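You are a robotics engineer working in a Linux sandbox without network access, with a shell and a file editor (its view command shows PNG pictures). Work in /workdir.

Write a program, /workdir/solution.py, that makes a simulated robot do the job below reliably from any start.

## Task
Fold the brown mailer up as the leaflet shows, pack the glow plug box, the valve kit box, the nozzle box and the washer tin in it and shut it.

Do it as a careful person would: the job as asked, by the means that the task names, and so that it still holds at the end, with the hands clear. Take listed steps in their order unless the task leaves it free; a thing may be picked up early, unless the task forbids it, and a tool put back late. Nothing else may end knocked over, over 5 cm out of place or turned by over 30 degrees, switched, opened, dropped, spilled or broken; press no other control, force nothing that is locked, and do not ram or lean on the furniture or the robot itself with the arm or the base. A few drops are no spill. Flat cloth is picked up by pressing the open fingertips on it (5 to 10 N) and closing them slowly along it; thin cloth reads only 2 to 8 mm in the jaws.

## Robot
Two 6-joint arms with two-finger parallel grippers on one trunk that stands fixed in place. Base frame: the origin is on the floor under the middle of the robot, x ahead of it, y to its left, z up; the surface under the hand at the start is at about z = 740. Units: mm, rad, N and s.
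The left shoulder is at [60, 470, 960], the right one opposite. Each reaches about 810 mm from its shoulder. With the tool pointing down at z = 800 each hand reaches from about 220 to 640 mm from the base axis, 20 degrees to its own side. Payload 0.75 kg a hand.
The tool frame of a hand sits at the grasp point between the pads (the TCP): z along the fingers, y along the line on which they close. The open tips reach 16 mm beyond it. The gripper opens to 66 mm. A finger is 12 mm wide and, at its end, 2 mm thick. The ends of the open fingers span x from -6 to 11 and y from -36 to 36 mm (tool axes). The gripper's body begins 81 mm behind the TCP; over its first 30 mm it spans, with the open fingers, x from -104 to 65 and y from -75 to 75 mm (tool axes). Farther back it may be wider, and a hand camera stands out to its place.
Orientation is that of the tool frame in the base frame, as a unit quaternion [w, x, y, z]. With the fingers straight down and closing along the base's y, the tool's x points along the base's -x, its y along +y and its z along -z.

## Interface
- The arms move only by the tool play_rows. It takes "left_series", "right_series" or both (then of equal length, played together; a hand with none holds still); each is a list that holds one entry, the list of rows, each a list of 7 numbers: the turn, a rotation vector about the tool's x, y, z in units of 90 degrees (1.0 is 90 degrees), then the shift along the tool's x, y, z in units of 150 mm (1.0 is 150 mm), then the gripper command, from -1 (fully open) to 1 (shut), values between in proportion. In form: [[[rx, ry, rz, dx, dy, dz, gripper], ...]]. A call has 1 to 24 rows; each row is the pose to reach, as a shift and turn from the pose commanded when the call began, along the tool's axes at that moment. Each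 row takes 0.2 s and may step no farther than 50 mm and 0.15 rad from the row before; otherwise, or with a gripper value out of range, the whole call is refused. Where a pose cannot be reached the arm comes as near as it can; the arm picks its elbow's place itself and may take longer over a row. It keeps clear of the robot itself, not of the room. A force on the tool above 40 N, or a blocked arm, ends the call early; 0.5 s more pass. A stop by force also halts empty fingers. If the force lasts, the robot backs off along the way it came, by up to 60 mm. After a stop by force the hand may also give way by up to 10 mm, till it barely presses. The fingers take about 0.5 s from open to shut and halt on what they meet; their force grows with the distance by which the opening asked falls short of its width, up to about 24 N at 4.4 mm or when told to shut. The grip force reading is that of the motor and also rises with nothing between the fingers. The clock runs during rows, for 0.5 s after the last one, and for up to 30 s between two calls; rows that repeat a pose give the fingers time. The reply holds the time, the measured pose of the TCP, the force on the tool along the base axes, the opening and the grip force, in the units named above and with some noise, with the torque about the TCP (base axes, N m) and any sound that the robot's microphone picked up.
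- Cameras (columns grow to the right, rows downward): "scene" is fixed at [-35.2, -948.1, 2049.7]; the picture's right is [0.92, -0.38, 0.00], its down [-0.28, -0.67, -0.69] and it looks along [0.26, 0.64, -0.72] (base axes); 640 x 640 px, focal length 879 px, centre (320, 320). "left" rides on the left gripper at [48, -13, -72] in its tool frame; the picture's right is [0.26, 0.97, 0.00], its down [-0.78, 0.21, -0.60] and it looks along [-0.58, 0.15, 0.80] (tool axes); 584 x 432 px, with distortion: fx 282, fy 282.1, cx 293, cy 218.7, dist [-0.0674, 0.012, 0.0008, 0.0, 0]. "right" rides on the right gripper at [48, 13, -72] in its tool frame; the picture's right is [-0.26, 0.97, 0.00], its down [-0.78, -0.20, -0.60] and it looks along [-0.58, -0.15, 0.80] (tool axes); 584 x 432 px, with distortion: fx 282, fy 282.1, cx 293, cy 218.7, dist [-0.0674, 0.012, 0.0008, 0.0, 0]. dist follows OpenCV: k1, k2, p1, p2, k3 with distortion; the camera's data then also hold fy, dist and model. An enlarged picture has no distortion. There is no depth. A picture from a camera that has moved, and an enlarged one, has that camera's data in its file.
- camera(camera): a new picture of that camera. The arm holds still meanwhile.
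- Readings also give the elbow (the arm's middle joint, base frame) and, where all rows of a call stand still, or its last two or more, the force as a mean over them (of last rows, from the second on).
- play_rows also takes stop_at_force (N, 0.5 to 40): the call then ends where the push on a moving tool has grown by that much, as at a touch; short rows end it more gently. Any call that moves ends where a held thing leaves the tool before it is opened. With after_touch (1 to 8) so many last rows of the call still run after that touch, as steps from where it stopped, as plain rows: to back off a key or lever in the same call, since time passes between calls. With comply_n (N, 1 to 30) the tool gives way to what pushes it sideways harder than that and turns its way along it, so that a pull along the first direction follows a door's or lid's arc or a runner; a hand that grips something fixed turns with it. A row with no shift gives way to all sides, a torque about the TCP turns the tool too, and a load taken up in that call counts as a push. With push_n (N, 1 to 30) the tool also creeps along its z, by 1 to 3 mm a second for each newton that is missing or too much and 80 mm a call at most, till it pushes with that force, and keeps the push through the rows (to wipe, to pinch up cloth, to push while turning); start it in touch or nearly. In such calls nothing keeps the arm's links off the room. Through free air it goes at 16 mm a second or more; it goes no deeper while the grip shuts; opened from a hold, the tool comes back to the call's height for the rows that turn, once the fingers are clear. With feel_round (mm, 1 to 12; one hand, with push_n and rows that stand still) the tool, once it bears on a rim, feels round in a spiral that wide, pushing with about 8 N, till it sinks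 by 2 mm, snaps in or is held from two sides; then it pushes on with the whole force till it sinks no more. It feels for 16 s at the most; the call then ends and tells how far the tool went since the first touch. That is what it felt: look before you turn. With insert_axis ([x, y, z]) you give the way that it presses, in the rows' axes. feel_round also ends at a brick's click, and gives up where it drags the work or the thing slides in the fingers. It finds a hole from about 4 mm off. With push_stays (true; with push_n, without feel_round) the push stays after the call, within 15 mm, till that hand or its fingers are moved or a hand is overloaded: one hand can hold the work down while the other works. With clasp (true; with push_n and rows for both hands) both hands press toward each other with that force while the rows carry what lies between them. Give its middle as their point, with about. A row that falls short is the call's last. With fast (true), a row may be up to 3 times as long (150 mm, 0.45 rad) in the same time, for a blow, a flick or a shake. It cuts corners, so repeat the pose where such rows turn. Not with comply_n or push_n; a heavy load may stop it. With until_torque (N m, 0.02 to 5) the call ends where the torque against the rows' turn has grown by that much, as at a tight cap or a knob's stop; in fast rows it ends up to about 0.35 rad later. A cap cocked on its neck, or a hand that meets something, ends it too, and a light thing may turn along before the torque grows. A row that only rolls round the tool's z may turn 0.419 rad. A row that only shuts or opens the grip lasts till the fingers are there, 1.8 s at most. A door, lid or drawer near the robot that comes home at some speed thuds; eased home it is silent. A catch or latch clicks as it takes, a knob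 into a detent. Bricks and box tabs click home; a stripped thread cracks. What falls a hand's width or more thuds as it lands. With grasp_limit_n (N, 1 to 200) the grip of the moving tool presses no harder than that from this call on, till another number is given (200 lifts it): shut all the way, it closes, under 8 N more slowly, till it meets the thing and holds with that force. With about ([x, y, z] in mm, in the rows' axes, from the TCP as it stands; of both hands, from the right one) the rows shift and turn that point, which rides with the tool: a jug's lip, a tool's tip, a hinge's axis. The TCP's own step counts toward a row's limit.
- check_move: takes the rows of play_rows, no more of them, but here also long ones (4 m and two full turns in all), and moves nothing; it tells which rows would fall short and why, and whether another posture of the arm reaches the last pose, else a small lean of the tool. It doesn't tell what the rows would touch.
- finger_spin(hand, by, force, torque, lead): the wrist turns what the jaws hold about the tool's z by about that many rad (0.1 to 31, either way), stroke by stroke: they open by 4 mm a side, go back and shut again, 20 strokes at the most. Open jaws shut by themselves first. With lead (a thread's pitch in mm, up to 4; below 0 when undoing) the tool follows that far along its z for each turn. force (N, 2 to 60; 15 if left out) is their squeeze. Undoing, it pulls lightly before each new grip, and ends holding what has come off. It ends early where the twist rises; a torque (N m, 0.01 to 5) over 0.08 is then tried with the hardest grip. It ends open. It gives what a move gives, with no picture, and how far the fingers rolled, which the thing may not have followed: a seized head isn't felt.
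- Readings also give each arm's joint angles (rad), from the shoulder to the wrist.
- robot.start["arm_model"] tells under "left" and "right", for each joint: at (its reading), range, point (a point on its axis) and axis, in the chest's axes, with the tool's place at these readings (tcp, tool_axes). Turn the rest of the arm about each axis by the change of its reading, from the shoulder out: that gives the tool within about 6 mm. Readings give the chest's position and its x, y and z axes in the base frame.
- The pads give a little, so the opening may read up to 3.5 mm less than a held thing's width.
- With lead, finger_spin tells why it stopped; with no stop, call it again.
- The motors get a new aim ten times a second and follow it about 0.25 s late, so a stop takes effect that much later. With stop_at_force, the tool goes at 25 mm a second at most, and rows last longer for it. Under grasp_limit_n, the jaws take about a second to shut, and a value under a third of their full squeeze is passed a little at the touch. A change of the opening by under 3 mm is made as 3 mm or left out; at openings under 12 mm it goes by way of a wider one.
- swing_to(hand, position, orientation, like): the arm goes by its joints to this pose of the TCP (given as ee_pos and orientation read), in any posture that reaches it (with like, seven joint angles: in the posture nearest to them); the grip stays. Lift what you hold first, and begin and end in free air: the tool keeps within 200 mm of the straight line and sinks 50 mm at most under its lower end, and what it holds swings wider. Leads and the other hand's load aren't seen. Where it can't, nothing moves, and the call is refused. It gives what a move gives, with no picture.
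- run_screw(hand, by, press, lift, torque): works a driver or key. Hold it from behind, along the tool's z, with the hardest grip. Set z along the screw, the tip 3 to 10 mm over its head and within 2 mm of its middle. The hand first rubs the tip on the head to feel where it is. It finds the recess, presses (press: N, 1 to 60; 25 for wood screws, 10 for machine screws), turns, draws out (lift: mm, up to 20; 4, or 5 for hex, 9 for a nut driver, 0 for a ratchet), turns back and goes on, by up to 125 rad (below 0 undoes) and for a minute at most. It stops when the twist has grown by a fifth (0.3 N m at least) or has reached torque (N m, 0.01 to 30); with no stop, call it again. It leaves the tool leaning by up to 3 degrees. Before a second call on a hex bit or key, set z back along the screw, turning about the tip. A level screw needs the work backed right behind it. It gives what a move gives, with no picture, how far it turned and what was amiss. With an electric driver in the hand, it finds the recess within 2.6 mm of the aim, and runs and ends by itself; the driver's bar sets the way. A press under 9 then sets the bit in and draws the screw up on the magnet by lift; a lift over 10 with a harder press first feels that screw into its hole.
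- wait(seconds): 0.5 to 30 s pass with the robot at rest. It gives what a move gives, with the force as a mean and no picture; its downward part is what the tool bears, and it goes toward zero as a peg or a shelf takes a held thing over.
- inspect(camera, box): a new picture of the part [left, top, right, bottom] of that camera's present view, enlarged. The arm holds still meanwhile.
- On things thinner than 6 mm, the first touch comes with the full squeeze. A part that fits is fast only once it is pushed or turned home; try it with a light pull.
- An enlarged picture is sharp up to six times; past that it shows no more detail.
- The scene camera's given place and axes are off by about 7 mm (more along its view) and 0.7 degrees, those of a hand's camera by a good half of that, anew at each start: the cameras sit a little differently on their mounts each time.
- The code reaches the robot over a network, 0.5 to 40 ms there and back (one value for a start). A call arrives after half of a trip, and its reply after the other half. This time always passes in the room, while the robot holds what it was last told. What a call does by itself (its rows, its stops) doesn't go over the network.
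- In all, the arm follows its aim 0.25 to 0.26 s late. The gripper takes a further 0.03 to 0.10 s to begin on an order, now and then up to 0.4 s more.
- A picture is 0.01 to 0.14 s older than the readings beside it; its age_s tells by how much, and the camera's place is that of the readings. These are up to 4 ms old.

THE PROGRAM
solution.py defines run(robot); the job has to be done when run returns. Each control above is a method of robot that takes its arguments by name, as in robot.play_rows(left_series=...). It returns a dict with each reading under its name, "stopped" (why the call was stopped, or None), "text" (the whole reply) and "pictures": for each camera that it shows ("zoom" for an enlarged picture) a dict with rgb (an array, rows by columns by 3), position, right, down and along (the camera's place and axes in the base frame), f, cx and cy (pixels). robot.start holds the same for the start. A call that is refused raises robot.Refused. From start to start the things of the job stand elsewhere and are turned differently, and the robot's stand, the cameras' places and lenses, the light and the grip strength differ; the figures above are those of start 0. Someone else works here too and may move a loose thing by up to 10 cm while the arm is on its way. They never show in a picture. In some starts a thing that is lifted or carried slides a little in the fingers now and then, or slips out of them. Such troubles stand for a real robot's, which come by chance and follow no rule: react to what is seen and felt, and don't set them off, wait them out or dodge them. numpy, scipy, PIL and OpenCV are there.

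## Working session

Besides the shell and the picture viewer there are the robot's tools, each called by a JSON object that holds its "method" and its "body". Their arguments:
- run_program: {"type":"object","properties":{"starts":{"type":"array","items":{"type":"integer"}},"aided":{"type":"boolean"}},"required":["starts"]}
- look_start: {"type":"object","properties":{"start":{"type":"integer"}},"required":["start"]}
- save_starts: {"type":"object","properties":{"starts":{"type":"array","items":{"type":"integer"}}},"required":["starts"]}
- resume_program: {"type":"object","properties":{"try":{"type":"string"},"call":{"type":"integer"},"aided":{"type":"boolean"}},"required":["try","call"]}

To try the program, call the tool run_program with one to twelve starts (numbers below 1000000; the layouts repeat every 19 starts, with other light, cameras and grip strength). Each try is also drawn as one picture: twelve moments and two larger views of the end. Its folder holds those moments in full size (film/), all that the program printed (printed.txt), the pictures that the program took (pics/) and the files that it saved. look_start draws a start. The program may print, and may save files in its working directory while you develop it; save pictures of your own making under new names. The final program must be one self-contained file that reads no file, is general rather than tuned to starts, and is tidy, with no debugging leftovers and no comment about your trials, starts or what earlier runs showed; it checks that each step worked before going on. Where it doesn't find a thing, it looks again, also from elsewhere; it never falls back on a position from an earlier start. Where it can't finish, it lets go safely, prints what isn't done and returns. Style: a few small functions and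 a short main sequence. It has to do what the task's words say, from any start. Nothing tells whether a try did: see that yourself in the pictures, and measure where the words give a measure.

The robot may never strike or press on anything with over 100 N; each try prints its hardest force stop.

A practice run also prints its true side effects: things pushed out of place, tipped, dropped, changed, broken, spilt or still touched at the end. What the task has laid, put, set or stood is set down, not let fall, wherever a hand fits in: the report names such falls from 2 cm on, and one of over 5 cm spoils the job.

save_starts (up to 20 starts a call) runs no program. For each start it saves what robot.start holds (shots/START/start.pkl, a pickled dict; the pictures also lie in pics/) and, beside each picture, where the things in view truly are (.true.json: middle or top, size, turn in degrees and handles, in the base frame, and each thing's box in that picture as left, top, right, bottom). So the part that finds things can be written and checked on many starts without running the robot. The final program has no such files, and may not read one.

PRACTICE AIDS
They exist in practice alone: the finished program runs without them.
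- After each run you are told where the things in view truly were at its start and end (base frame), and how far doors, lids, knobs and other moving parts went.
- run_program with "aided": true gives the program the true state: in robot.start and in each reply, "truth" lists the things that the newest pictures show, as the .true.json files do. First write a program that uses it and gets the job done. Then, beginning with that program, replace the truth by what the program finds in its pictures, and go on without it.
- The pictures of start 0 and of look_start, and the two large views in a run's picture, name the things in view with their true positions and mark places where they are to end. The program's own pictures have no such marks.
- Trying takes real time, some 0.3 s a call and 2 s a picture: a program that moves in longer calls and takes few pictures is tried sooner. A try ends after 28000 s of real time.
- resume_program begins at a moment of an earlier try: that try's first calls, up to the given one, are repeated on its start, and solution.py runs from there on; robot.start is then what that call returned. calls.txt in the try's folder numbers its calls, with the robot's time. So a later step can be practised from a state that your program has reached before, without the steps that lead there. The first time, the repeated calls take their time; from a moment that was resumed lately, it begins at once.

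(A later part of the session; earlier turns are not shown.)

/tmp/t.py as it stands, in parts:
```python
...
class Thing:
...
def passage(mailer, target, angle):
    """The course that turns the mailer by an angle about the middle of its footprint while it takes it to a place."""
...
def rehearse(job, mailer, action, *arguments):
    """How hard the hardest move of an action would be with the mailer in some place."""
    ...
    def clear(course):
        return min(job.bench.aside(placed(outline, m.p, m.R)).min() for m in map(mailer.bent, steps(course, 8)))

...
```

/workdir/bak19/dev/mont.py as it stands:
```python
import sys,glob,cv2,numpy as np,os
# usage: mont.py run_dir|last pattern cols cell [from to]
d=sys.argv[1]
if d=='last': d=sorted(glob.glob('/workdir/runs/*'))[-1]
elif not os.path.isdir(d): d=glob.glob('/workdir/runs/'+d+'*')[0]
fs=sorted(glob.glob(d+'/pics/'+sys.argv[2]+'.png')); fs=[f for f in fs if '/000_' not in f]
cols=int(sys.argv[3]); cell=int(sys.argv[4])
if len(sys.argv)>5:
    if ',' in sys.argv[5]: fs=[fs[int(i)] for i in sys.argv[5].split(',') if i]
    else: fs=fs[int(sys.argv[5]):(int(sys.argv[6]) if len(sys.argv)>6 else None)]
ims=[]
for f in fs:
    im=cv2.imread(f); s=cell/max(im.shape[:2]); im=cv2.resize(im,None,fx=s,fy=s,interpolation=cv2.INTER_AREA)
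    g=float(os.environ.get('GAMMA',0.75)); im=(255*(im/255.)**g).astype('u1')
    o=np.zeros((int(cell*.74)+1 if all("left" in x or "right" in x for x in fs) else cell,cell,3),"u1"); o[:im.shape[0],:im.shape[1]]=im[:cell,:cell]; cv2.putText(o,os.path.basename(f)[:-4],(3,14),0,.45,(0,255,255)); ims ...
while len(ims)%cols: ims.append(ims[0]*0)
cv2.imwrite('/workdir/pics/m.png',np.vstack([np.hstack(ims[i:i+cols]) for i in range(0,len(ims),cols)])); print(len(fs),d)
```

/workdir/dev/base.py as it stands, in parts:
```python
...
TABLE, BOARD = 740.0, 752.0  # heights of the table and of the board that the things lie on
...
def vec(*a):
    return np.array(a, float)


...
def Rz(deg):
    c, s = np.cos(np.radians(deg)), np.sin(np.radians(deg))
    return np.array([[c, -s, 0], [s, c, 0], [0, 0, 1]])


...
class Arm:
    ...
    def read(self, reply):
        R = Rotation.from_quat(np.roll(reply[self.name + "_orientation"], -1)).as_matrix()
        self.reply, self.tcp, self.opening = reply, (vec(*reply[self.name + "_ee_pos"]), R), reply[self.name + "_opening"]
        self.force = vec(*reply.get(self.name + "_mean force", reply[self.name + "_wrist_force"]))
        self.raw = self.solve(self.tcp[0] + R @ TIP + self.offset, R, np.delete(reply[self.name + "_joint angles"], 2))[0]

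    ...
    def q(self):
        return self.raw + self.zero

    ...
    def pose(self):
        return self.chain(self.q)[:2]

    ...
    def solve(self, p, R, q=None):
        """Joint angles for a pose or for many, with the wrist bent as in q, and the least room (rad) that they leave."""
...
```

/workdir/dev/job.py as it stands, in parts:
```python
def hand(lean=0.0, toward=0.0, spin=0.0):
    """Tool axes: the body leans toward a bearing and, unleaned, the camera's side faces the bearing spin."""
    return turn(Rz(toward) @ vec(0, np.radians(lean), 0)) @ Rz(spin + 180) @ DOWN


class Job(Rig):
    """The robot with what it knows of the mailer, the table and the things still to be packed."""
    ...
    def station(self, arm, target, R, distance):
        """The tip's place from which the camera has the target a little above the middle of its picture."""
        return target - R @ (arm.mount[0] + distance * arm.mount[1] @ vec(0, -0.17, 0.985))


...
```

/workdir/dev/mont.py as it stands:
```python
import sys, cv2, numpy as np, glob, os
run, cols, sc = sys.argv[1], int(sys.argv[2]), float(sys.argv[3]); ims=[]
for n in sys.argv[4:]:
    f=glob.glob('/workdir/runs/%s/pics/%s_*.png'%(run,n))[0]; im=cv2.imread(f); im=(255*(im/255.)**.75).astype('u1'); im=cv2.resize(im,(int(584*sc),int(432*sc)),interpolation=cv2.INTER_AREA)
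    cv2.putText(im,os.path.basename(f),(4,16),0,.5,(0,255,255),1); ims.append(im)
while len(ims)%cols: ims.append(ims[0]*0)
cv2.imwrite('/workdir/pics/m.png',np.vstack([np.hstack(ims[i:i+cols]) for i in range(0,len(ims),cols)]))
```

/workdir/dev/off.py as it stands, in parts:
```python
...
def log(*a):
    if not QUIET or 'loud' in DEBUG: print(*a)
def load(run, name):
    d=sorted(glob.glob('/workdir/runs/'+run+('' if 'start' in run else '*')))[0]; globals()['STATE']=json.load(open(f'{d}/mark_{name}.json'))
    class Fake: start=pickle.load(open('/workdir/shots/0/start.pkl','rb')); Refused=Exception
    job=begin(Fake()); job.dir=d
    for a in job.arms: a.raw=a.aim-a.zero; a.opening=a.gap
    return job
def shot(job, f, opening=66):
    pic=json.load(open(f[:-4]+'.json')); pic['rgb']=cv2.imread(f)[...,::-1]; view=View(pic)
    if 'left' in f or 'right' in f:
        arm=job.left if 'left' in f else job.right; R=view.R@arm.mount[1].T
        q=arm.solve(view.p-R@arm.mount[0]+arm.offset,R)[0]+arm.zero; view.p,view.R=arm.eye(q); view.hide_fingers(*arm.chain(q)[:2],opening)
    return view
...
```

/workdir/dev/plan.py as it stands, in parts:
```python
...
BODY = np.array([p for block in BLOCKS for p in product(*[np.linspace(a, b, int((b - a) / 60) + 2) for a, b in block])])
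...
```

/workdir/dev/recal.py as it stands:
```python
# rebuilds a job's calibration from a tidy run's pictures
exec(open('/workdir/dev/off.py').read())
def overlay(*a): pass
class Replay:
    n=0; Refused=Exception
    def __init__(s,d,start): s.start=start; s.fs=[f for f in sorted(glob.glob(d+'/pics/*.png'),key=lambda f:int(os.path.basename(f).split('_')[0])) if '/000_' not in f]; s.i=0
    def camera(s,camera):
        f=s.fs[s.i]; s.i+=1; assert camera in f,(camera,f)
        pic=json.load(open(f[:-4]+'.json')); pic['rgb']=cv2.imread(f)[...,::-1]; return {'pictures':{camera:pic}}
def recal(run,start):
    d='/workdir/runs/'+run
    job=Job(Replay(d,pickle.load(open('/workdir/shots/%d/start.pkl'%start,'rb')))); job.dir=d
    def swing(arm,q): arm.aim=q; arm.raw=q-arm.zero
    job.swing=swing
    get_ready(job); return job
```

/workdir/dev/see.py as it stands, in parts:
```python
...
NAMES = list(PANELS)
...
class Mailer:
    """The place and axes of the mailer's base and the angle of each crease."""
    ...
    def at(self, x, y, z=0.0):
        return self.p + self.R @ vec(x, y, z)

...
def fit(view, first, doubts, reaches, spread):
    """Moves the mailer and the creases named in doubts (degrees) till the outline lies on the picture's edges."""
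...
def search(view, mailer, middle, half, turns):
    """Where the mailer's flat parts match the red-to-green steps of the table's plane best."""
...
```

```bash
cd /workdir; python3 dev/mont.py 108_start127 3 1 454 579 608 614 631 640; cat dev/pack.py
```

```text
def hover(job, target, side):
    """Takes the camera that gets there best over a place, a little to one side, and gives its picture."""
    def best(arm):
        p = job.station(arm, target, HANDS, 260)
        q, room = arm.solve(p, HANDS)
        aside = np.linalg.norm((p + HANDS @ arm.mount[0] - target - side)[:, :2], axis=1)
        cost = strain(q, room) + aside / 50 + np.linalg.norm(q - arm.aim, axis=1) / 6
        cost += crowding(job, arm, p, HANDS, 66, job.mailer, (), 30, False)
        return cost.min(), arm, q[cost.argmin()]

    _, arm, q = min(map(best, job.arms), key=lambda found: found[0]); log('hover', arm.name, round(_, 1))
    park(job, job.other(arm))
    go(job, arm, q)
    return job.picture(arm)


def find(job, thing):
    """Looks for a thing where it was last seen, then on the board, in the box and all over the table, each time from another side."""
    board = vec(*np.argwhere(job.bench.board).mean(0) * 4 + job.bench.corner, BOARD) if job.bench.board.any() else job.mailer.p
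    places = [board + vec(x, 0, 0) for x in (0, 90, -90)] + [job.mailer.p]
    places += [vec(x, y, BOARD) for y in (-110, -280, 60) for x in (520, 360)]
    for place in [thing.p] * (thing.p is not None) + places:
        view = hover(job, place, Rz(next(job.sides)) @ vec(-80, 0, 0))
        seen = [other for other in job.things if spot(view, other, place, 250)]; log('find', *['%s %s %d' % (t.name[:4], t.p, t.bearing) for t in seen])
        if thing in seen:
            return
    raise Failed(f"the {thing.name} was not found")


def inside(job, thing):
    return (np.abs((thing.corners() - job.mailer.p) @ job.mailer.R)[:, :2] < (58, 86)).all()


def ease(job, arm, poses, gap, raised):
    """The cost of the easiest of some poses (own cost, position, axes, option) that are reached from straight above, and its option."""
    own, p, R = (np.array([pose[k] for pose in poses]) for k in range(3))
    cost = own + np.max([strain(*arm.solve(p + up * UP, R)) for up in (0, 85)], 0)
    cost += crowding(job, arm, p + raised * UP, R, gap, job.mailer, (), 2, False)
    return cost.min(), poses[cost.argmin()][3]


def clearings(job):
    """Level, free places that both hands reach: on the bare table, or where a packed thing stood."""
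    P = np.array(list(product(range(280, 440, 20), range(-80, 121, 20), [TABLE])))
    P = [*P[np.minimum(job.bench.read(job.bench.clear, P), job.bench.support(P)) > 55], *job.vacated]
    taken = np.vstack([cloud(job.mailer, NAMES)] + [thing.p for thing in job.things if thing.p is not None])
    return [p for p in P if np.linalg.norm((taken - p)[:, :2], axis=1).min() > 85]


def setting(job, thing, pitch, spin, place, up, at):
    """The hand's pose that holds a thing over a place or, without one, over a spot in the box."""
    A = job.mailer.R @ Rz(thing.turned) @ Rx(thing.roll) if place is None else np.eye(3)
    p, R = job.mailer.at(*at, 3) if place is None else place, A @ Rz(spin) @ Ry(pitch) @ DOWN
    return p + np.abs(A[2]) @ thing.size / 2 * UP + up * A[:, 2] + 3 * R[:, 2], R


def transfer(job, thing):
    """Sets a thing in the box or, where no hand reaches both, on a clearing between the hands. Tells whether it is in the box."""
    def pick(pitch, spin, roll, up=0):
        R = Rz(thing.bearing + spin) @ Rx(roll) @ Ry(pitch) @ DOWN
        return thing.p + (3 - abs(roll) / 5) * R[:, 2] + up * UP, R

    def put(pitch, spin, place, up=0, at=thing.entry):
        return setting(job, thing, pitch, spin, place, up, at)

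    def detour(place):
        far = lambda p: np.linalg.norm((p - job.left.points[1])[:2])
        return 0 if place is None else 3 + max(0, far(place) - 540) / 25 + 9 * (far(place) > far(thing.p) - 20)

    def plan(arm, pitch, places):
        grips = [(abs(r) / 15, *pick(pitch, s, r), (pitch, s, r)) for s in thing.spins for r in (0, -11, 11, -22, 22)]
        goals = [(detour(p), *put(pitch, s, p, 0, thing.end), (pitch, s, p))
                 for p in places for s in (thing.spins if p is None else range(0, 360, 20))]
        a, grip = ease(job, arm, grips, wide, 20)
        b, goal = ease(job, arm, goals, thing.size[1] + 5, 20 * (places[0] is not None))
        return a + b + abs(pitch) / 40, arm, grip, goal

    def holds():
        return abs(arm.opening - thing.size[1] + 1) < 6 or not job.real

    wide, others = min(66, thing.size[1] + 24), clearings(job)
    cost, arm, grip, goal = min((plan(arm, pitch, places) for arm in job.arms for pitch in PITCHES
                                 for places in ([None], others) if places), key=lambda found: found[0])
    log('transfer', thing.name, round(cost, 1), arm.name, grip, goal)
    if cost > 12:
        raise Failed(f"the {thing.name} is out of reach")
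    job.costs.append((cost - detour(goal[2])) / 2)
    park(job, job.other(arm))
    (p, R), before, bearing = pick(*grip), thing.p, thing.bearing
    go(job, arm, arm.solve(p + R @ vec(20, 0, -45) + 25 * UP, R)[0])
    if job.real and not (spot(job.picture(arm), thing, before, 110) or thing.checked):
        log('nospot', LAST); find(job, thing)
        thing.checked = np.linalg.norm(thing.p - before) < 8
        return False
    thing.checked = False
    thing.bearing = bearing + (thing.bearing - bearing + 90) % 180 - 90; log('close', LAST[:1], thing.p - before, thing.bearing - bearing)
    if np.linalg.norm(thing.p - before) > 25 or abs(thing.bearing - bearing) > 15:
        return False
    job.move(arm, (*pick(*grip, 30), wide), pick(*grip, 12), pick(*grip), step=20, rest=1)
    job.move(arm, (None, None, 0), rest=8, grasp_limit_n=9); show(job, 'grip', arm)
    p, R = pick(*grip)
    arm.taken_from = p, R, (thing.corners() - p) @ R
    job.move(arm, pick(*grip, 10), pick(*grip, 85))
    if holds():
        (arrive if goal[2] is None else go)(job, arm, arm.solve(*put(*goal, 80))[0], True)
    if holds():
        job.move(arm, *[put(*goal, up) for up in (70, 20, 8, 2)], put(*goal, 2, thing.end), put(*goal, -1, thing.end), step=15, rest=1); show(job, 'put', arm)
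        kept, arm.taken_from = holds(), ()
        job.move(arm, (None, None, thing.size[1] + 5), rest=2)
        job.move(arm, put(*goal, 25, thing.end), put(*goal, 85), step=15)
    if arm.taken_from or not kept:
        arm.taken_from = (); log('lost')
        return find(job, thing)
    job.vacated.append(thing.p - thing.size[2] / 2 * UP)
    thing.p, thing.bearing = put(*goal, 3, thing.end)[0], goal[1] * (not thing.round)
    return goal[2] is None


def put_back(job, arm):
    """Sets what the hand holds down where it was taken from."""
    (p, R, _), arm.taken_from = arm.taken_from, ()
    job.move(arm, (arm.pose[0] + 80 * UP, None, 0))
    go(job, arm, arm.solve(p + 80 * UP, R)[0], True)
    job.move(arm, (p + 10 * UP,), (p + UP,), step=15, rest=1)
    job.move(arm, (None, None, 66), rest=2)
    job.move(arm, (p + 80 * UP,))


def stow(job, thing):
    for _ in range(7):
        job.bench.level(thing.p)
        if inside(job, thing) or transfer(job, thing):
            return job.things.remove(thing)
    raise Failed(f"the {thing.name} could not be put in the box")


def find_things(job):
    stand_back(job)
    for thing in job.things:
        if thing.p is None and job.real:
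            find(job, thing)


def pack(job):
    for thing in job.things[:]:
        stow(job, thing)
    if not job.real:
        shut(job)
```

View /workdir/pics/m.png

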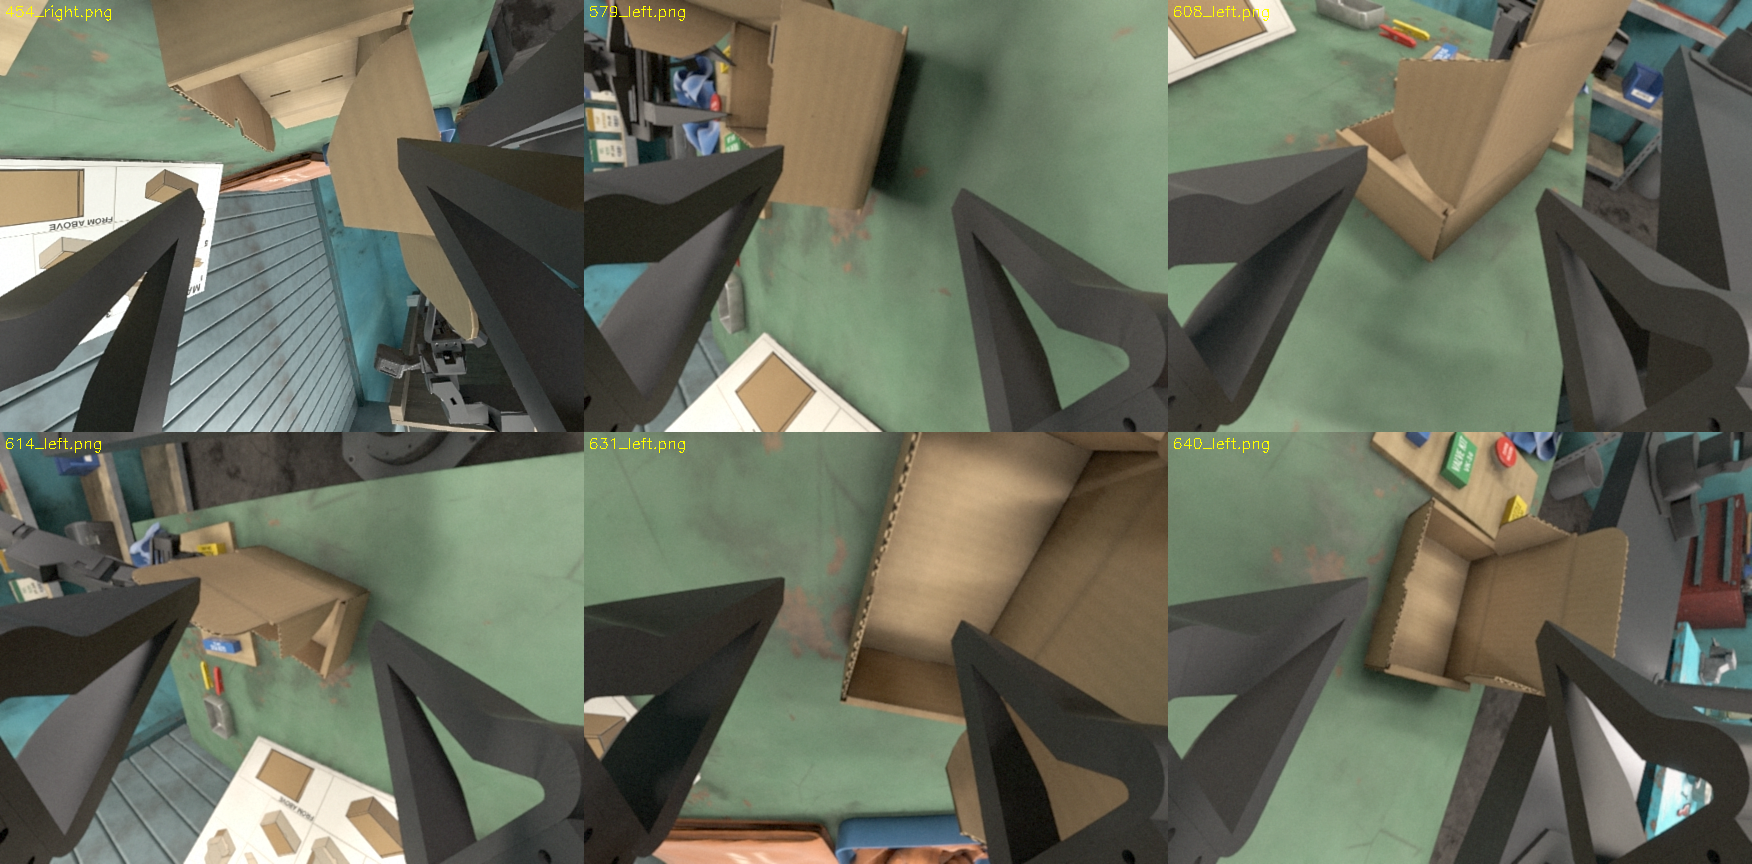

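```bash
cd /workdir/dev; cat > t129c.py <<'E'
exec(open('/workdir/dev/off.py').read())
class Fake: start=pickle.load(open('/workdir/shots/129/start.pkl','rb')); Refused=Exception
job=Job(Fake())
L={4:(379,329,-66),12:(481,341,-149),13:(302,328,-80),15:(375,359,-67),17:(371,315,-77)}
def n(arm,target,lean,distance,step):
    k=[]
    for toward, spin in product(range(0, 360, step), range(0, 360, 20)):
        R = hand(lean, toward, spin)
        p = job.station(arm, target, R, distance)
        (q, room), body = arm.solve(p, R), p + BODY @ R.T
        if room > 0.15 and q[4] > 0.3 and p[2] > TABLE + 125 and 230 < body[:, 0].min() and body[:, 0].max() < target[0] + 170:
            e=p+R@arm.mount[0]-target; k.append(int(np.degrees(np.arcsin(e[2]/np.linalg.norm(e)))))
    return '%d(%s)'%(len(k),'%d-%d'%(min(k),max(k)) if k else '')
C=[(0,290),(0,380),(20,290),(20,380),(38,290),(38,380),(10,380),(29,330),(29,380),(48,380),(10,450),(20,450),(29,450),(38,450),(48,450)]
print(C)
for i,(x,y,a) in L.items():
    t=Mailer(vec(x,y,740),Rz(a+90)).at(50,0)
    u=t-job.right.points[1]; u[2]=0; u/=np.linalg.norm(u)
    for d in (0,45): print(i,d,*[n(job.right,t+u*d,*c,45) for c in C])
E
python3 t129c.py
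python3 - <<'E'
import glob,re
for f in sorted(glob.glob('/workdir/runs/10[1-7]*/log.txt')):
    t=open(f).read()
    if '== mark s11' not in t: continue
    a=t.split('== mark s11')[0]
    l=re.findall(r'LLW=(\d+)',a); r=re.findall(r'RLW=(\d+)',a)
    if l: print(f.split('/')[3], l[-7:], r[-3:], '== mark s12' in t)
E
```

```text
[(0, 290), (0, 380), (20, 290), (20, 380), (38, 290), (38, 380), (10, 380), (29, 330), (29, 380), (48, 380), (10, 450), (20, 450), (29, 450), (38, 450), (48, 450)]
4 0 0() 0() 0() 0() 0() 4(26-42) 0() 0() 0() 3(27-43) 0() 0() 4(34-42) 4(25-30) 2(21-52)
4 45 0() 0() 0() 0() 0() 2(26-30) 0() 0() 0() 2(27-34) 0() 0() 0() 5(25-41) 3(21-43)
12 0 0() 0() 0() 0() 0() 7(26-42) 0() 0() 2(35-37) 6(27-49) 0() 0() 5(35-43) 8(25-42) 8(21-52)
12 45 0() 0() 0() 0() 0() 3(26-34) 0() 0() 0() 4(27-41) 0() 0() 2(35-37) 7(25-41) 6(21-43)
13 0 0() 0() 0() 0() 0() 1(28-28) 0() 1(35-35) 2(34-34) 0() 0() 0() 2(34-34) 3(25-28) 0()
13 45 0() 0() 0() 0() 0() 1(26-26) 0() 0() 0() 0() 0() 0() 1(34-34) 3(25-28) 0()
15 0 0() 0() 0() 0() 0() 3(26-35) 0() 0() 0() 3(27-43) 0() 0() 2(35-38) 4(25-30) 1(21-21)
15 45 0() 0() 0() 0() 0() 0() 0() 0() 0() 1(27-27) 0() 0() 0() 4(25-35) 2(21-27)
17 0 0() 0() 0() 0() 0() 4(26-42) 0() 0() 3(34-38) 4(27-52) 0() 0() 3(34-38) 6(25-48) 1(21-21)
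17 45 0() 0() 0() 0() 0() 3(26-35) 0() 0() 0() 3(27-43) 0() 0() 2(35-38) 6(25-41) 2(21-27)
106_start102 ['164', '94', '91', '109', '100', '95', '91'] ['68', '163', '95'] False
106_start103 ['69', '164', '98', '91', '103', '99', '91'] ['162', '100', '95'] True
106_start107 ['68', '99', '80', '68', '169', '97', '93'] ['165', '96', '93'] True
106_start108 ['39', '85', '125', '68', '163', '97', '90'] ['68', '167', '95'] True
106_start90 ['160', '92', '89', '92', '89', '94', '90'] ['68', '166', '95'] True
106_start97 ['68', '103', '86', '68', '162', '96', '90'] ['69', '168', '96'] True
107_start110 ['38', '84', '124', '68', '162', '97', '90'] ['169', '98', '95'] True
107_start112 ['38', '85', '125', '69', '164', '99', '91'] ['167', '96', '93'] True
107_start113 ['40', '86', '126', '69', '163', '94', '90'] ['168', '98', '95'] True
107_start114 ['37', '84', '125', '69', '162', '93', '90'] ['68', '168', '96'] True
107_start115 ['1', '39', '85', '125', '68', '161', '91'] ['68', '167', '97'] True
107_start117 ['38', '86', '127', '70', '163', '98', '90'] ['172', '101', '96'] True
107_start118 ['39', '85', '125', '68', '164', '98', '91'] ['167', '98', '94'] True
107_start119 ['39', '86', '126', '69', '167', '96', '94'] ['168', '98', '94'] True
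107_start120 ['38', '85', '124', '69', '164', '97', '91'] ['166', '98', '95'] True
107_start123 ['37', '84', '124', '68', '163', '97', '91'] ['68', '167', '96'] True
107_start125 ['38', '85', '126', '69', '161', '97', '90'] ['69', '167', '94'] False
```

```bash
cd /workdir/dev; cat > t129d.py <<'E'
exec(open('/workdir/dev/off.py').read())
L=[(368,226,-86),(397,155,-64),(438,228,-67),(403,209,-68),(379,329,-66),(372,10,-89),(377,210,-71),(441,225,-52),(360,241,-67),(388,231,-92),(378,193,-81),(353,149,-78),(481,341,-149),(302,328,-80),(388,127,-76),(375,359,-67),(375,136,-88),(371,315,-77),(372,259,-74)]
def one(view,i,reaches=(8,5,3,2),spread=(30,30,.1,.012,.012,.1)):
    rough = search(view, Mailer(None, None), (420, 100), 400, np.arange(-180, 180, 4.0))
    m,q = fit(view, rough, {}, reaches, spread)
    return '%.2f(%d) %s %d'%(q,len(view.matched[0]),m.p[:2]-L[i][:2],(m.bearing-L[i][2]-90+180)%360-180)
if sys.argv[1]=='scene':
  for f in sorted(glob.glob('/workdir/runs/10[678]*/pics/00[1-9]_scene.png')):
    i=int(re.search(r'start(\d+)',f)[1]); print(i,i%19,one(shot(None,f),i%19))
else:
  for i in range(19):
    class Fake: start=pickle.load(open('/workdir/shots/%d/start.pkl'%i,'rb')); Refused=Exception
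    job=Job(Fake()); v=shot(job,'/workdir/shots/%d/pics/000_left.png'%i)
    print(i,job.left.pose[0],one(v,i),'|',one(v,i,(24,16,10,6,4,3,2),(30,30,15,.04,.04,.1)))
E
python3 t129d.py scene > /tmp/a.txt & python3 t129d.py left; wait; paste - - < /tmp/a.txt
```

```text
0 [ 325.1  131.6 1016.6] 0.60(262) [ 10.  -10.9] 2 | 0.96(262) [ 8.8 -9. ] 1
1 [ 333.8  106.8 1008. ] 0.61(251) [-20.9  46.6] 1 | 0.94(247) [-17.5  41. ] 2
2 [363.5 198.3 987.2] 0.44(229) [18.7 12.3] -1 | 0.97(227) [19.2 11.3] 0
3 [ 319.4  146.6 1011.9] 0.59(235) [15.1 19.9] -4 | 0.96(233) [16.1 18.4] -4
4 [426.2 398.6 972.9] 0.87(164) [-2.9  2.8] -1 | 0.95(165) [-2.5  3.2] -1
5 [284.3 -10.2 980.5] 0.22(250) [21.7 19.5] -4 | 0.97(244) [14.  10.6] -2
6 [ 355.4  215.9 1031.1] 0.73(210) [-6.  12.9] 2 | 0.99(215) [-1.7  9.9] 3
7 [384.2 153.9 956.7] 0.98(221) [12.4  0.4] -4 | 0.97(221) [12.7 -0.2] -4
8 [350.1 223.5 968. ] 0.98(165) [-5.1 -5.9] 0 | 0.98(166) [-4.8 -5.6] 0
9 [ 302.   180.8 1057.2] 0.99(266) [ 4.5 -7.9] 2 | 0.99(266) [ 4.4 -6.9] 2
10 [332.1 112.6 963.4] 0.60(249) [11.8 -1.2] -1 | 0.96(248) [11.7 -0.8] -1
11 [333.3 108.9 986.6] 0.24(226) [20.2 14.2] -4 | 0.89(216) [12.6 10.7] -5
12 [ 333.2  295.6 1024.8] 0.98(211) [3.  0.1] -2 | 0.98(211) [2.6 0.1] -2
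13 [396.  362.7 963.3] 0.84(160) [-4.5 22.9] -2 | 0.97(160) [-4.2 19.4] -1
14 [ 333.8  107.3 1027.1] 0.88(267) [2.2 3.4] 1 | 0.98(268) [2.4 3.5] 1
15 [423.3 423.8 987.5] 0.58(159) [ -5.4 -34.1] 3 | 0.88(156) [ -5.8 -29.8] 3
16 [ 279.7   58.7 1049.4] 0.46(274) [ -7.4 -18. ] -3 | 0.92(276) [ -7.1 -18.9] -3
17 [ 353.6  298.  1000.4] 0.88(218) [-7.3 -6.5] -1 | 0.96(223) [-6.9 -4.5] -1
18 [474.4 358.8 954.4] 0.63(134) [-3.2 12.5] -3 | 0.96(128) [-2.8 11.3] -3
100 5 0.92(321) [-7.1 -4.6] 0	102 7 0.98(323) [  5.6 -10.3] 0
103 8 0.98(322) [-16.4  12.6] 0	105 10 0.67(323) [ 0.  -5.2] 0
107 12 0.93(322) [-11.1 -14.7] 0	108 13 0.97(322) [-8.8 -3.6] 0
90 14 0.71(323) [-10.6  -9.7] 0	91 15 0.84(323) [ 2.1 -2.3] 0
95 0 0.59(325) [  4.2 -22.2] 0	96 1 0.75(323) [12.8  3.7] 0
97 2 0.60(323) [ 2.7 -1.6] 0	99 4 0.88(323) [-12.7  -9.4] 0
110 15 0.81(325) [ -5.7 -19.3] 0	111 16 0.95(322) [11.   7.5] 0
112 17 0.98(323) [-10.1  -0.2] 0	113 18 0.89(323) [-11.4  25.9] 0
114 0 0.79(323) [ 1.  -9.5] 0	115 1 0.92(321) [ 2.6 13.7] 0
117 3 0.91(325) [-11.8 -30. ] 0	118 4 0.71(322) [ 5.7 25.8] 0
119 5 0.33(323) [-5.  10.2] 0	120 6 0.65(323) [ -2.  -24.5] 0
123 9 0.97(323) [ 1.  -2.5] 0	125 11 0.77(323) [-12.5  12.8] 0
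126 12 0.92(325) [5.6 2. ] 0	127 13 0.85(323) [ -9.6 -12.9] 0
128 14 0.33(323) [-15.9  21.9] 0	129 15 0.98(323) [27. 17.] 0
129 15 0.98(323) [26.9 17.1] 0	129 15 0.98(323) [26.9 17.1] 0
129 15 0.98(323) [27.  17.1] 0	130 16 0.89(323) [-12.8 -18.8] 0
131 17 0.98(322) [-15.4  15.2] 0	132 18 0.98(323) [2.4 1.4] 0
133 0 0.71(322) [ -0.9 -11.7] 0	134 1 0.63(323) [-7.3  9.4] 0
135 2 0.88(323) [-4.9 20.2] 0	136 3 0.73(325) [11.6 -9. ] 0
137 4 0.89(322) [ 5.3 -0.9] 0	
```

```bash
cd /workdir/dev; sed -i 's/print(i,i%19,one(shot(None,f),i%19))/print(i,one(shot(None,f),i%19,(24,16,10,6,4,3,2),(20,20,15,.06,.06,.06)))/' t129d.py; sed -i 's/(30,30,15,.04,.04,.1)/(20,20,15,.06,.06,.06)/' t129d.py; python3 t129d.py scene > /tmp/a.txt & python3 t129d.py left | cut -d'|' -f2 | paste - - - -; wait; paste - - - - < /tmp/a.txt; cat sub.py tidy.py fake.py r1.py; cat m20.py mk.sh
```

```text
 0.96(262) [ 8.8 -9. ] 1	 0.94(247) [-17.5  41. ] 2	 0.97(227) [19.2 11.3] 0	 0.96(233) [16.1 18.4] -4
 0.95(165) [-2.5  3.1] -1	 0.97(244) [14.1 10.4] -2	 0.99(215) [-1.7  9.8] 3	 0.97(221) [12.7 -0.2] -4
 0.98(166) [-4.8 -5.5] 0	 0.99(266) [ 4.4 -6.9] 2	 0.96(248) [11.7 -0.9] -1	 0.89(216) [12.6 10.7] -5
 0.98(211) [2.6 0.1] -2	 0.95(161) [-4.1 19.3] -1	 0.98(268) [2.4 3.5] 1	 0.93(151) [ -5.9 -29.5] 3
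 0.92(276) [ -7.1 -18.9] -3	 0.96(223) [-6.9 -4.5] -1	 0.96(128) [-2.8 11.3] -3	
100 1.00(321) [-5.7 -6.2] 0	102 0.98(323) [ 6.1 -6. ] 0	103 0.98(322) [-16.9  11.4] 0	105 0.76(323) [ 0.9 -6.4] 0
107 0.99(322) [-4.3 -5.9] 0	108 0.98(322) [-8.7 -8.8] 0	90 0.71(323) [-10.6  -9.8] 0	91 0.98(323) [3.5 9.6] 0
95 0.66(325) [  7.  -13.9] 0	96 0.76(323) [13.2  2.5] 0	97 0.80(323) [-3.9  5.9] 0	99 0.98(323) [-7.6  0.4] 0
110 0.98(324) [-4.3 -2.5] 0	111 0.96(322) [8.6 4.3] 0	112 0.98(323) [-10.1  -0.7] 0	113 0.98(323) [-12.8  12.1] 0
114 0.84(323) [-3.1 -4.3] 0	115 0.92(321) [ 2.5 14.1] 0	117 0.98(324) [-12.9 -18.8] 0	118 0.71(322) [ 7.7 24.4] 0
119 0.57(324) [-4.1 -5.7] 0	120 0.90(325) [ -5.5 -10. ] 0	123 0.97(323) [ 1.5 -1. ] 0	125 0.79(323) [-11.9  11. ] 0
126 0.98(325) [8.6 9.3] 0	127 0.97(323) [-6.6 -2.7] 0	128 0.79(323) [-12.4   4.6] 0	129 0.98(323) [26.2 12.4] 0
129 0.98(323) [26.2 12.2] 0	129 0.98(323) [26.2 12.2] 0	129 0.98(323) [26.2 12.3] 0	130 0.95(323) [-7.1 -9.1] 0
131 0.98(322) [-16.   13.1] 0	132 0.98(323) [2.6 5.4] 0	133 0.79(322) [-3.5 -8.6] 0	134 0.92(323) [-4.4  0.2] 0
135 0.87(323) [-4.8 20.4] 0	136 0.90(325) [-0.6 10.9] 0	137 0.90(322) [ 5.5 -1.3] 0	
def sub(f,a,b,n=1):
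    s=open(f).read(); assert a in s,(f,a); open(f,'w').write(s.replace(a,b,n))
# builds the final program from the dev files, without the debugging statements
import ast,re,sys
CALLS={'log','dbg','show','tab','mark','overlay','explain','cam'}; VARS={'CLEAR','LAST','WHY','SCAN','QUIET'}
def debug(n):
    if isinstance(n,ast.Expr) and isinstance(n.value,ast.Call):
        f=n.value.func; return isinstance(f,ast.Name) and f.id in CALLS or isinstance(f,ast.Attribute) and getattr(f.value,'id','') in VARS
    if isinstance(n,ast.Assign):
        t=n.targets[0]; return isinstance(t,ast.Subscript) and getattr(t.value,'id','') in VARS or ast.unparse(t)=='job.robot.limit'
    return False
def strip(src):
    L=src.split('\n')
    for n in sorted((n for n in ast.walk(ast.parse(src)) if debug(n)),key=lambda n:(n.lineno,n.col_offset),reverse=True):
        assert n.lineno==n.end_lineno; l=L[n.lineno-1]; a,b=l[:n.col_offset],l[n.end_col_offset:]
        l=a+b[2:] if b.startswith('; ') else a[:-2] if a.endswith('; ') else None
        L[n.lineno-1]=l
    return '\n'.join(l for l in L if l is not None)
PARTS=(('base',None),('see','The mailer and its outline in pictures'),('job','Getting ready: the blank, the arms\' errors and the table'),('plan','Choosing postures and ways'),
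       ('fold','Looking at the mailer and bending its creases'),('sides','Walls and sides'),('items','The things to pack'),('pack','Packing'),('lid','Wings, flap and lid'),
       ('place','Moving the mailer to where the hands can work'),('main','The job'))
out=open('/workdir/dev/head.txt').read()
for f,title in PARTS:
    s=strip(open(f'/workdir/dev/{f}.py').read()).strip('\n')
    out+=(f'\n\n\n# ---- {title} ----\n\n' if title else '\n')+s
for a,b in (('except Failed as why:\n        return np.inf','except Failed:\n        return np.inf'),('QMIN[0]','0.7'),('self.reply, self.tcp, self.opening = reply, (','self.tcp, self.opening = ('),(' or FAKE(job)',''),('def finish(job, first=0, last=99):\n','def run(robot):\n    job = Job(robot)\n'),('list(enumerate(STAGES))[first:last]','enumerate(STAGES)')):
    assert out.count(a)==1,a; out=out.replace(a,b)
compile(out,'solution.py','exec'); open(sys.argv[1] if sys.argv[1:] else '/workdir/solution.py','w').write(out+'\n')
# dry run of solution.py against a kinematic stand-in that draws what the program believes
import sys,pickle,json,numpy as np,os,cv2,traceback
os.makedirs('/tmp/fk',exist_ok=True); os.chdir('/tmp/fk'); open('log.txt','w').close()
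ns={}; exec(compile(open('/workdir/solution.py').read(),'/workdir/solution.py','exec'),ns)
from scipy.spatial.transform import Rotation as Rot
if 'JOBS' not in ns:
    ns['JOBS']=[None]; ns['unplain']=lambda o:o; init=ns['Job'].__init__; ns['Job'].__init__=lambda s,r:(init(s,r),ns['JOBS'].__setitem__(0,s))[0]
class Fake:
    class Refused(Exception): pass
    def __init__(s,n):
        s.start=pickle.load(open(f'/workdir/shots/{n}/start.pkl','rb')); s.things=json.load(open(f'/workdir/shots/{n}/pics/000_scene.true.json'))['things']
        t=[t for t in s.things if t['name']=='brown mailer'][0]; s.place=(*t['centre'][:2],t['yaw']+90)
        s.r={k:v for k,v in s.start.items() if k!='pictures'}; s.A={h:ns['Arm'](h,s.start) for h in ('left','right')}; s.t=0; s.calls=0; s.pics=0; s.trail=[]
        st=ns['unplain'](ns.get('STATE'))
        if st:
            for h,d in zip(('left','right'),st['arms']): s.A[h].raw=d['aim']-d['zero']; s.set(h,*d['cmd']); s.r[h+'_opening']=d['gap']
            s.start.update(s.r)
    def set(s,h,p,R,q=None):
        a=s.A[h]; a.cmd=(p,R); q,m=a.solve(p+R@ns['TIP'],R,a.raw if q is None else q); a.raw=q
        job=ns['JOBS'][0]
        if job is not None:
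            b=getattr(job,h)
            if not hasattr(b,'fix'): pass
        s.r[h+'_joint angles']=np.insert(q,2,0).tolist(); s.r[h+'_ee_pos']=p.tolist(); s.r[h+'_orientation']=np.roll(Rot.from_matrix(R).as_quat(),1).tolist()
    def rep(s):
        job=ns['JOBS'][0]; s.calls+=1; s.r['clock']=round(s.t,1); s.r['text']='clock click'; s.r['stopped']=None
        for a in job.arms: p,R=a.chain(a.aim-a.zero)[:2]; p=p-a.offset; s.r[a.name+'_ee_pos']=(p-R@ns['TIP']).tolist(); s.r[a.name+'_orientation']=np.roll(Rot.from_matrix(R).as_quat(),1).tolist(); s.r[a.name+'_joint angles']=np.insert(a.aim-a.zero,2,0).tolist(); s.r[a.name+'_opening']=max(s.r[a.name+'_opening'],getattr(s,'least',2.5))
        return dict(s.r)
    def play_rows(s,left_series=None,right_series=None,**k):
        for h,S in (('left',left_series),('right',right_series)):
            if S is None: continue
            p0,R0=s.A[h].cmd; pp,RR=p0,R0; n=len(S[0])
            for row in S[0]:
                p=p0+R0@np.array(row[3:6])*150; R=R0@Rot.from_rotvec(np.array(row[:3])*np.pi/2).as_matrix()
                assert np.linalg.norm(p-pp)<50*(3 if k.get('fast') else 1) and Rot.from_matrix(RR.T@R).magnitude()<.15*(3 if k.get('fast') else 1),('step',p-pp,Rot.from_matrix(RR.T@R).magnitude())
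                pp,RR=p,R; s.r[h+'_opening']=33*(1-row[6])
            s.set(h,p,R)
        s.t+=.5+.2*n; return s.rep()
    def swing_to(s,hand,position,orientation,like=None):
        s.set(hand,np.array(position),Rot.from_quat(np.roll(orientation,-1)).as_matrix(),np.delete(like,2)); s.t+=2; return s.rep()
    def wait(s,seconds): s.t+=seconds; return s.rep()
    def camera(s,camera):
        job=ns['JOBS'][0]; pic=dict(s.start['pictures'][camera]); s.pics+=1
        if camera!='scene':
            a=getattr(job,camera); p,R=a.chain(a.raw)[:2]; p,R=p-a.offset+R@a.mount[0],R@a.mount[1]; pic.update(position=p.tolist(),right=R[:,0],down=R[:,1],along=R[:,2])
            m=job.mailer if any(job.mailer.angles.values()) or ns.get('STATE') or np.linalg.norm(job.mailer.p[:2]-s.place[:2])>30 else ns['Mailer'](np.r_[s.place[:2],740],ns['Rz'](s.place[2]))
            v=ns['View'](pic,a.eye(a.q) if ns.get('STATE') or m is job.mailer else None); im=np.zeros_like(pic['rgb']); im[:]=(85,125,95); polys=[]
            for R,t,(_,_,_,o) in zip(*m.frames(),ns['PANELS'].values()):
                o=np.concatenate([np.linspace(a,b,8,endpoint=False) for a,b in zip(o,np.roll(o,-1,0))])
                z=1.5+1.5*np.sign(((v.p-t)@R)[2]-1.5); P=np.c_[o,np.full(len(o),z)]@R.T+t; polys.append((P[:,2].max()>746,-np.linalg.norm(P.mean(0)-v.p),v.project(P),.6+.4*abs(R[:,2]@[.3,.4,.87])))
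            for _,_,uv,k in sorted(polys,key=lambda p:p[:2]): cv2.fillPoly(im,[(uv.clip(-2000,2000)*16).astype('i4')],(205*k,165*k,120*k),cv2.LINE_AA,4)
            pic['rgb']=im
        return dict(clock=s.t,text='',stopped=None,pictures={camera:pic})
    def inspect(s,camera,box): return dict(clock=s.t,text='',stopped=None,pictures={'zoom':s.start['pictures'][camera]})
for n in sys.argv[1:]:
    ns['JOBS'][0]=None; ns['fit_lens']=lambda a,p:setattr(a,'lens',(*a.mount,)[:1]+a.mount[1:]); f=Fake(int(n))
    try: ns['run'](f); print('ok',n,f.calls,'calls',f.pics,'pics',round(f.t),'s')
    except Exception as e: print(n,'FAILED',repr(e),[(f.name,f.lineno) for f in traceback.extract_tb(e.__traceback__)[1:]])
from off import *
import off
for run,mk in (('107_start125','643'),('107_start125','654')):
    job=load(run,mk); print(run, job.mailer.p, job.mailer.bearing, {k:round(job.mailer.angles[k]) for k in ('lid','flap')})
    for x,b,lid in ((354,None,51),(385,None,51),(385,None,28),(354,None,28),(385,15,51),(415,15,51),(385,15,28),(415,15,28)):
        m=Mailer(vec(x,*job.mailer.p[1:]),Rz(b or job.mailer.bearing),{**job.mailer.angles,'lid':lid}); WHY.clear()
        print(x,b,lid,round(rehearse(job,m,shut),1),np.array(SCAN),WHY)
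    break
def run(robot):
    job = begin(robot)
    try: finish(job, globals().get('FIRST', 0))
    except RuntimeError as e:
        if 'overtime' not in str(e): raise
    cam(job, 'scene'); zoom(job, job.mailer.p, 500)
#!/bin/bash
# mk.sh main.py [run mark]...
cd /workdir/dev; cat base.py see.py job.py plan.py fold.py sides.py items.py pack.py lid.py place.py main.py dbg.py $1 > /workdir/solution.py; shift
[ -n "$1" ] && echo "STATES = []" >> /workdir/solution.py
while [ -n "$1" ]; do d=$(ls -d /workdir/runs/$1* | head -1); python3 -c "
import json; s=json.load(open('$d/mark_$2.json')); s['id']='$1 $2'; open('/workdir/solution.py','a').write('\nSTATES.append(%r)\n'%s); print('$(basename $d)', s['n'])"; shift 2; done
python3 -m py_compile /workdir/solution.py; rm -rf /workdir/__pycache__
```

```bash
cd /workdir/runs; for d in 10[3-7]_*; do echo "$d $(grep -c . $d/log.txt) $(grep '== mark' $d/log.txt | tail -1 | cut -d' ' -f3) $(grep -E 'FAILED|OVERTIME|== mark' $d/log.txt | awk '/== mark/{m=$3} /FAILED|OVERTIME/{printf "[%s %s] ", m, substr($0,8,48)}')"; done | cut -c1-260
```

```text
103_start53 27  
104_start71 259 s5 
104_start72 347 s4 [s0 the left hand was stopped in row 2 (left hand): ] [s2 the left hand was stopped in row 14 (left hand):] [s4 the left hand was stopped in row 3 (left hand): ] [s4 the left hand was stopped in row 3 (left hand): ] [s4 the left hand was sto
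104_start77 250 s5 
104_start78 264 s5 
104_start80 262 s5 [s4 the left hand was stopped in row 4 (left hand): ] 
104_start81 424 s5 [s3 the left hand has no way to get there] 
104_start83 227 s5 
104_start84 220 s5 
104_start85 319 s5 [s4 the left hand was stopped in row 4 (left hand): ] [s4 the left hand was stopped in row 24 (right hand)] 
104_start86 263 s5 [s1 the left hand was stopped in row 2 (left hand): ] 
104_start88 345 s4 [s0 the left hand was stopped in row 3 (left hand): ] [s4 the left hand was stopped in row 3 (left hand): ] [s4 the left hand was stopped in row 3 (left hand): ] [s4 the left hand was stopped in row 3 (left hand): ] [s4 the left hand was sto
104_start89 286 s5 
105_start88 34  
106_start100 394 s3 [s3 the back earL panel does not stay folded] [s3 the left hand has no way to get there] [s3 E 617.9] 
106_start102 1122 s11 [s11 the flap panel does not stay folded] [s11 the flap panel does not stay folded] [s11 E 2057.7] 
106_start103 854 s12 [s6 the mailer is not where it was] 
106_start105 934 s7 [s7 the mailer is not where it was] [s7 the mailer is not where it was] [s7 the mailer is not where it was] [s7 E 1499.0] 
106_start107 987 s12 
106_start108 879 s12 
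106_start90 1020 s12 
106_start91 887 s7 [s7 the right hand has no way to get there] [s7 the left hand was stopped in row 3 (left hand): ] [s7 the left hand was stopped in row 3 (left hand): ] [s7 there is no place where the hands can do it] 
106_start95 566 s5 [s5 the innerL panel is not in the grip] [s5 the innerL panel is not in the grip] [s5 the left hand was stopped in row 6 (left hand): ] [s5 E 999.2] 
106_start96 838 s7 [s7 the mailer is not where it was] [s7 the mailer is not where it was] [s7 the mailer is not where it was] [s7 the mailer is not where it was] 
106_start97 828 s12 
106_start99 692 s9 [s9 the glow plug box was not found] [s9 the glow plug box was not found] [s9 E 1322.1] 
107_start110 769 s12 
107_start111 75 s0 [s0 the left hand was stopped in row 3 (left hand): ] [s0 the left hand was stopped in row 3 (left hand): ] [s0 the left hand was stopped in row 2 (left hand): ] [s0 the left hand was stopped in row 2 (left hand): ] 
107_start112 809 s12 
107_start113 783 s12 
107_start114 740 s12 
107_start115 913 s12 
107_start117 923 s12 [s6 the mailer is not where it was] [s6 the mailer is not where it was] 
107_start118 779 s12 
107_start119 933 s12 
107_start120 770 s12 
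107_start123 787 s12 
107_start125 1099 s11 [s11 the flap did not go in behind the front wall] [s11 there is no place where the hands can do it] [s11 there is no place where the hands can do it] [s11 there is no place where the hands can do it] 
```

```bash
cd /workdir/dev; cat > t127c.py <<'E'
exec(open('/workdir/dev/recal.py').read())
job=Job.__new__(Job); vars(job).update(pickle.load(open('/tmp/j127.pkl','rb'))); job.robot=Replay(job.dir,pickle.load(open('/workdir/shots/127/start.pkl','rb')))
L=['outerL','topL','innerL','back earL','front earL']; Rr=[n[:-1]+'R' for n in L]
job.locked=L+Rr+['front','back']; job.things=[]
def M(x,y,b,lid,flap=78): return Mailer(vec(x,y,740),Rz(b),{**dict.fromkeys(NAMES,90.),'lid':lid,'flap':flap})
for st in ((441,178,214,14),(441,178,214,10),(400,178,200,14),(400,178,200,30),(400,178,200,50),(400,178,180,30),(400,178,180,50),(420,178,15,30),(420,178,15,50),(420,178,-10,50),(441,178,214,50),(354,178,200,50)):
    m=job.mailer=M(*st); WHY.clear()
    a=rehearse(job,m,shut); s=(np.array(SCAN),list(WHY)); WHY.clear()
    print(st,'shut',round(a,1),*s,'shift',round(rehearse(job,m,shift,passage(m,M(390,170,190,0),-15)),1),WHY)
E
python3 t127c.py; grep -A60 '== mark s11' /workdir/runs/107_start125/log.txt | cut -c1-170 | grep -v '^@\|^go\|why' | head -50
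```

```text
(441, 178, 214, 14) shut inf [] [Failed('the right hand has no way to get there'), 1] shift inf [Failed('the left hand has no way to get there'), 1]
(441, 178, 214, 10) shut 0.4 [0.4] [] shift inf [Failed('the left hand has no way to get there'), 1]
(400, 178, 200, 14) shut inf [] [Failed('the right hand has no way to get there'), 1] shift inf [Failed('the left hand has no way to get there'), 1]
(400, 178, 200, 30) shut inf [] [Failed('the right hand has no way to get there'), 1] shift inf [Failed('the left hand has no way to get there'), 1]
(400, 178, 200, 50) shut inf [] [Failed('the right hand has no way to get there'), 1] shift inf [Failed('the left hand has no way to get there'), 1]
(400, 178, 180, 30) shut 0.7 [0.6 0.7] [] shift inf [Failed('the left hand has no way to get there'), 1]
(400, 178, 180, 50) shut 0.7 [0.6 0.7] [] shift inf [Failed('the left hand has no way to get there'), 1]
(420, 178, 15, 30) shut 1.0 [1.  0.9] [] shift inf [Failed('the left hand has no way to get there'), 1]
(420, 178, 15, 50) shut 1.0 [1.  0.8] [] shift inf [Failed('the left hand has no way to get there'), 1]
(420, 178, -10, 50) shut 1.7 [0.9 1.7] [] shift inf [Failed('the left hand has no way to get there'), 1]
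(441, 178, 214, 50) shut inf [] [Failed('the right hand has no way to get there'), 1] shift inf [Failed('the left hand has no way to get there'), 1]
(354, 178, 200, 50) shut 1.0 [1.  0.1] [] shift inf [Failed('the left hand has no way to get there'), 1]
== mark s11 593 1351.0
here [386.2 178.  740. ] -165 0.5634637615968865 [1.1 0.  0.4] [Failed('the left hand has no way to get there'), 9]
look 0.71 259 [-2.3 -1.7 -0.9] -0.6
look 0.7 256 [-2.2 -1.6 -1. ] -0.6
gauge flap 0 1.0 1.1
gauge lid -1 4 -0.4
look 0.65 211 [ 3.8  0.4 -0.1] 0.2
look 0.68 204 [ 3.7  3.3 -0.3] -0.2
gauge lid 1 0.6 -0.4
choose 1.08 [30, 0, -30, 1]
look 0.71 105 [-3.5 -0.9  1.1] 0.2
   #603 L=1
gripped 1.8
   #604 BW=91 L=10 TF=33 x=382 nox=375 vax=399 glx=346 wax=381
   #605 TF=66 x=379 tilt=2 not=2 vat=2 glz=756 glt=2
   #606 gly=171 wat=3
   #607 L=1 TF=38 tilt=0 not=0 vat=0 glz=753 glt=0 wat=0
look 0.75 258 [ 7.9 -0.6 -1. ] 0.3
look 0.75 260 [ 7.9 -0.4 -1.1] 0.3
gauge flap 37 0.7 37.7
gauge lid 3 4 1.1
look 0.57 197 [ 2.6 -1.   1.6] -0.3
look 0.59 199 [ 2.3 -1.2  1.3] -0.2
gauge lid 3 0.7 1.1
choose 0.0 [0, 0, -1]
look 0.95 177 [-1.1  1.9 -1.7] -0.2
   #616 L=3 TF=75
   #617 TF=60
look 0.45 285 [ 0.7 -1.9  1.4] -0.6
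look 0.7 311 [ 0.4 -1.7  0.8] -0.6
gauge flap 59 1.0 60.3
gauge lid 3 0.6 2.7
choose 0.37 [0, 0, -1]
look 0.66 110 [-2.3  0.6 -0.7] 0.6
   #623 L=51 TF=70 x=346 y=177 nox=345 noy=230 vax=368 vay=133 glx=306 gly=167 wax=350 way=183
   #624 L=86 TF=47 x=350 nox=348 vax=371 glx=310 wax=353
   #625 TF=35 FW=91
   #626 L=82 TF=46
   #627 L=51
look 0.13 62 [ 2.3 -4.5 -0.4] 0.3
look 0.45 139 [32.3 -5.4  0.7] -0.0
look 0.31 141 [32.5 -5.1 -0.3] -2.0
gauge lid 48 4 51.2
```

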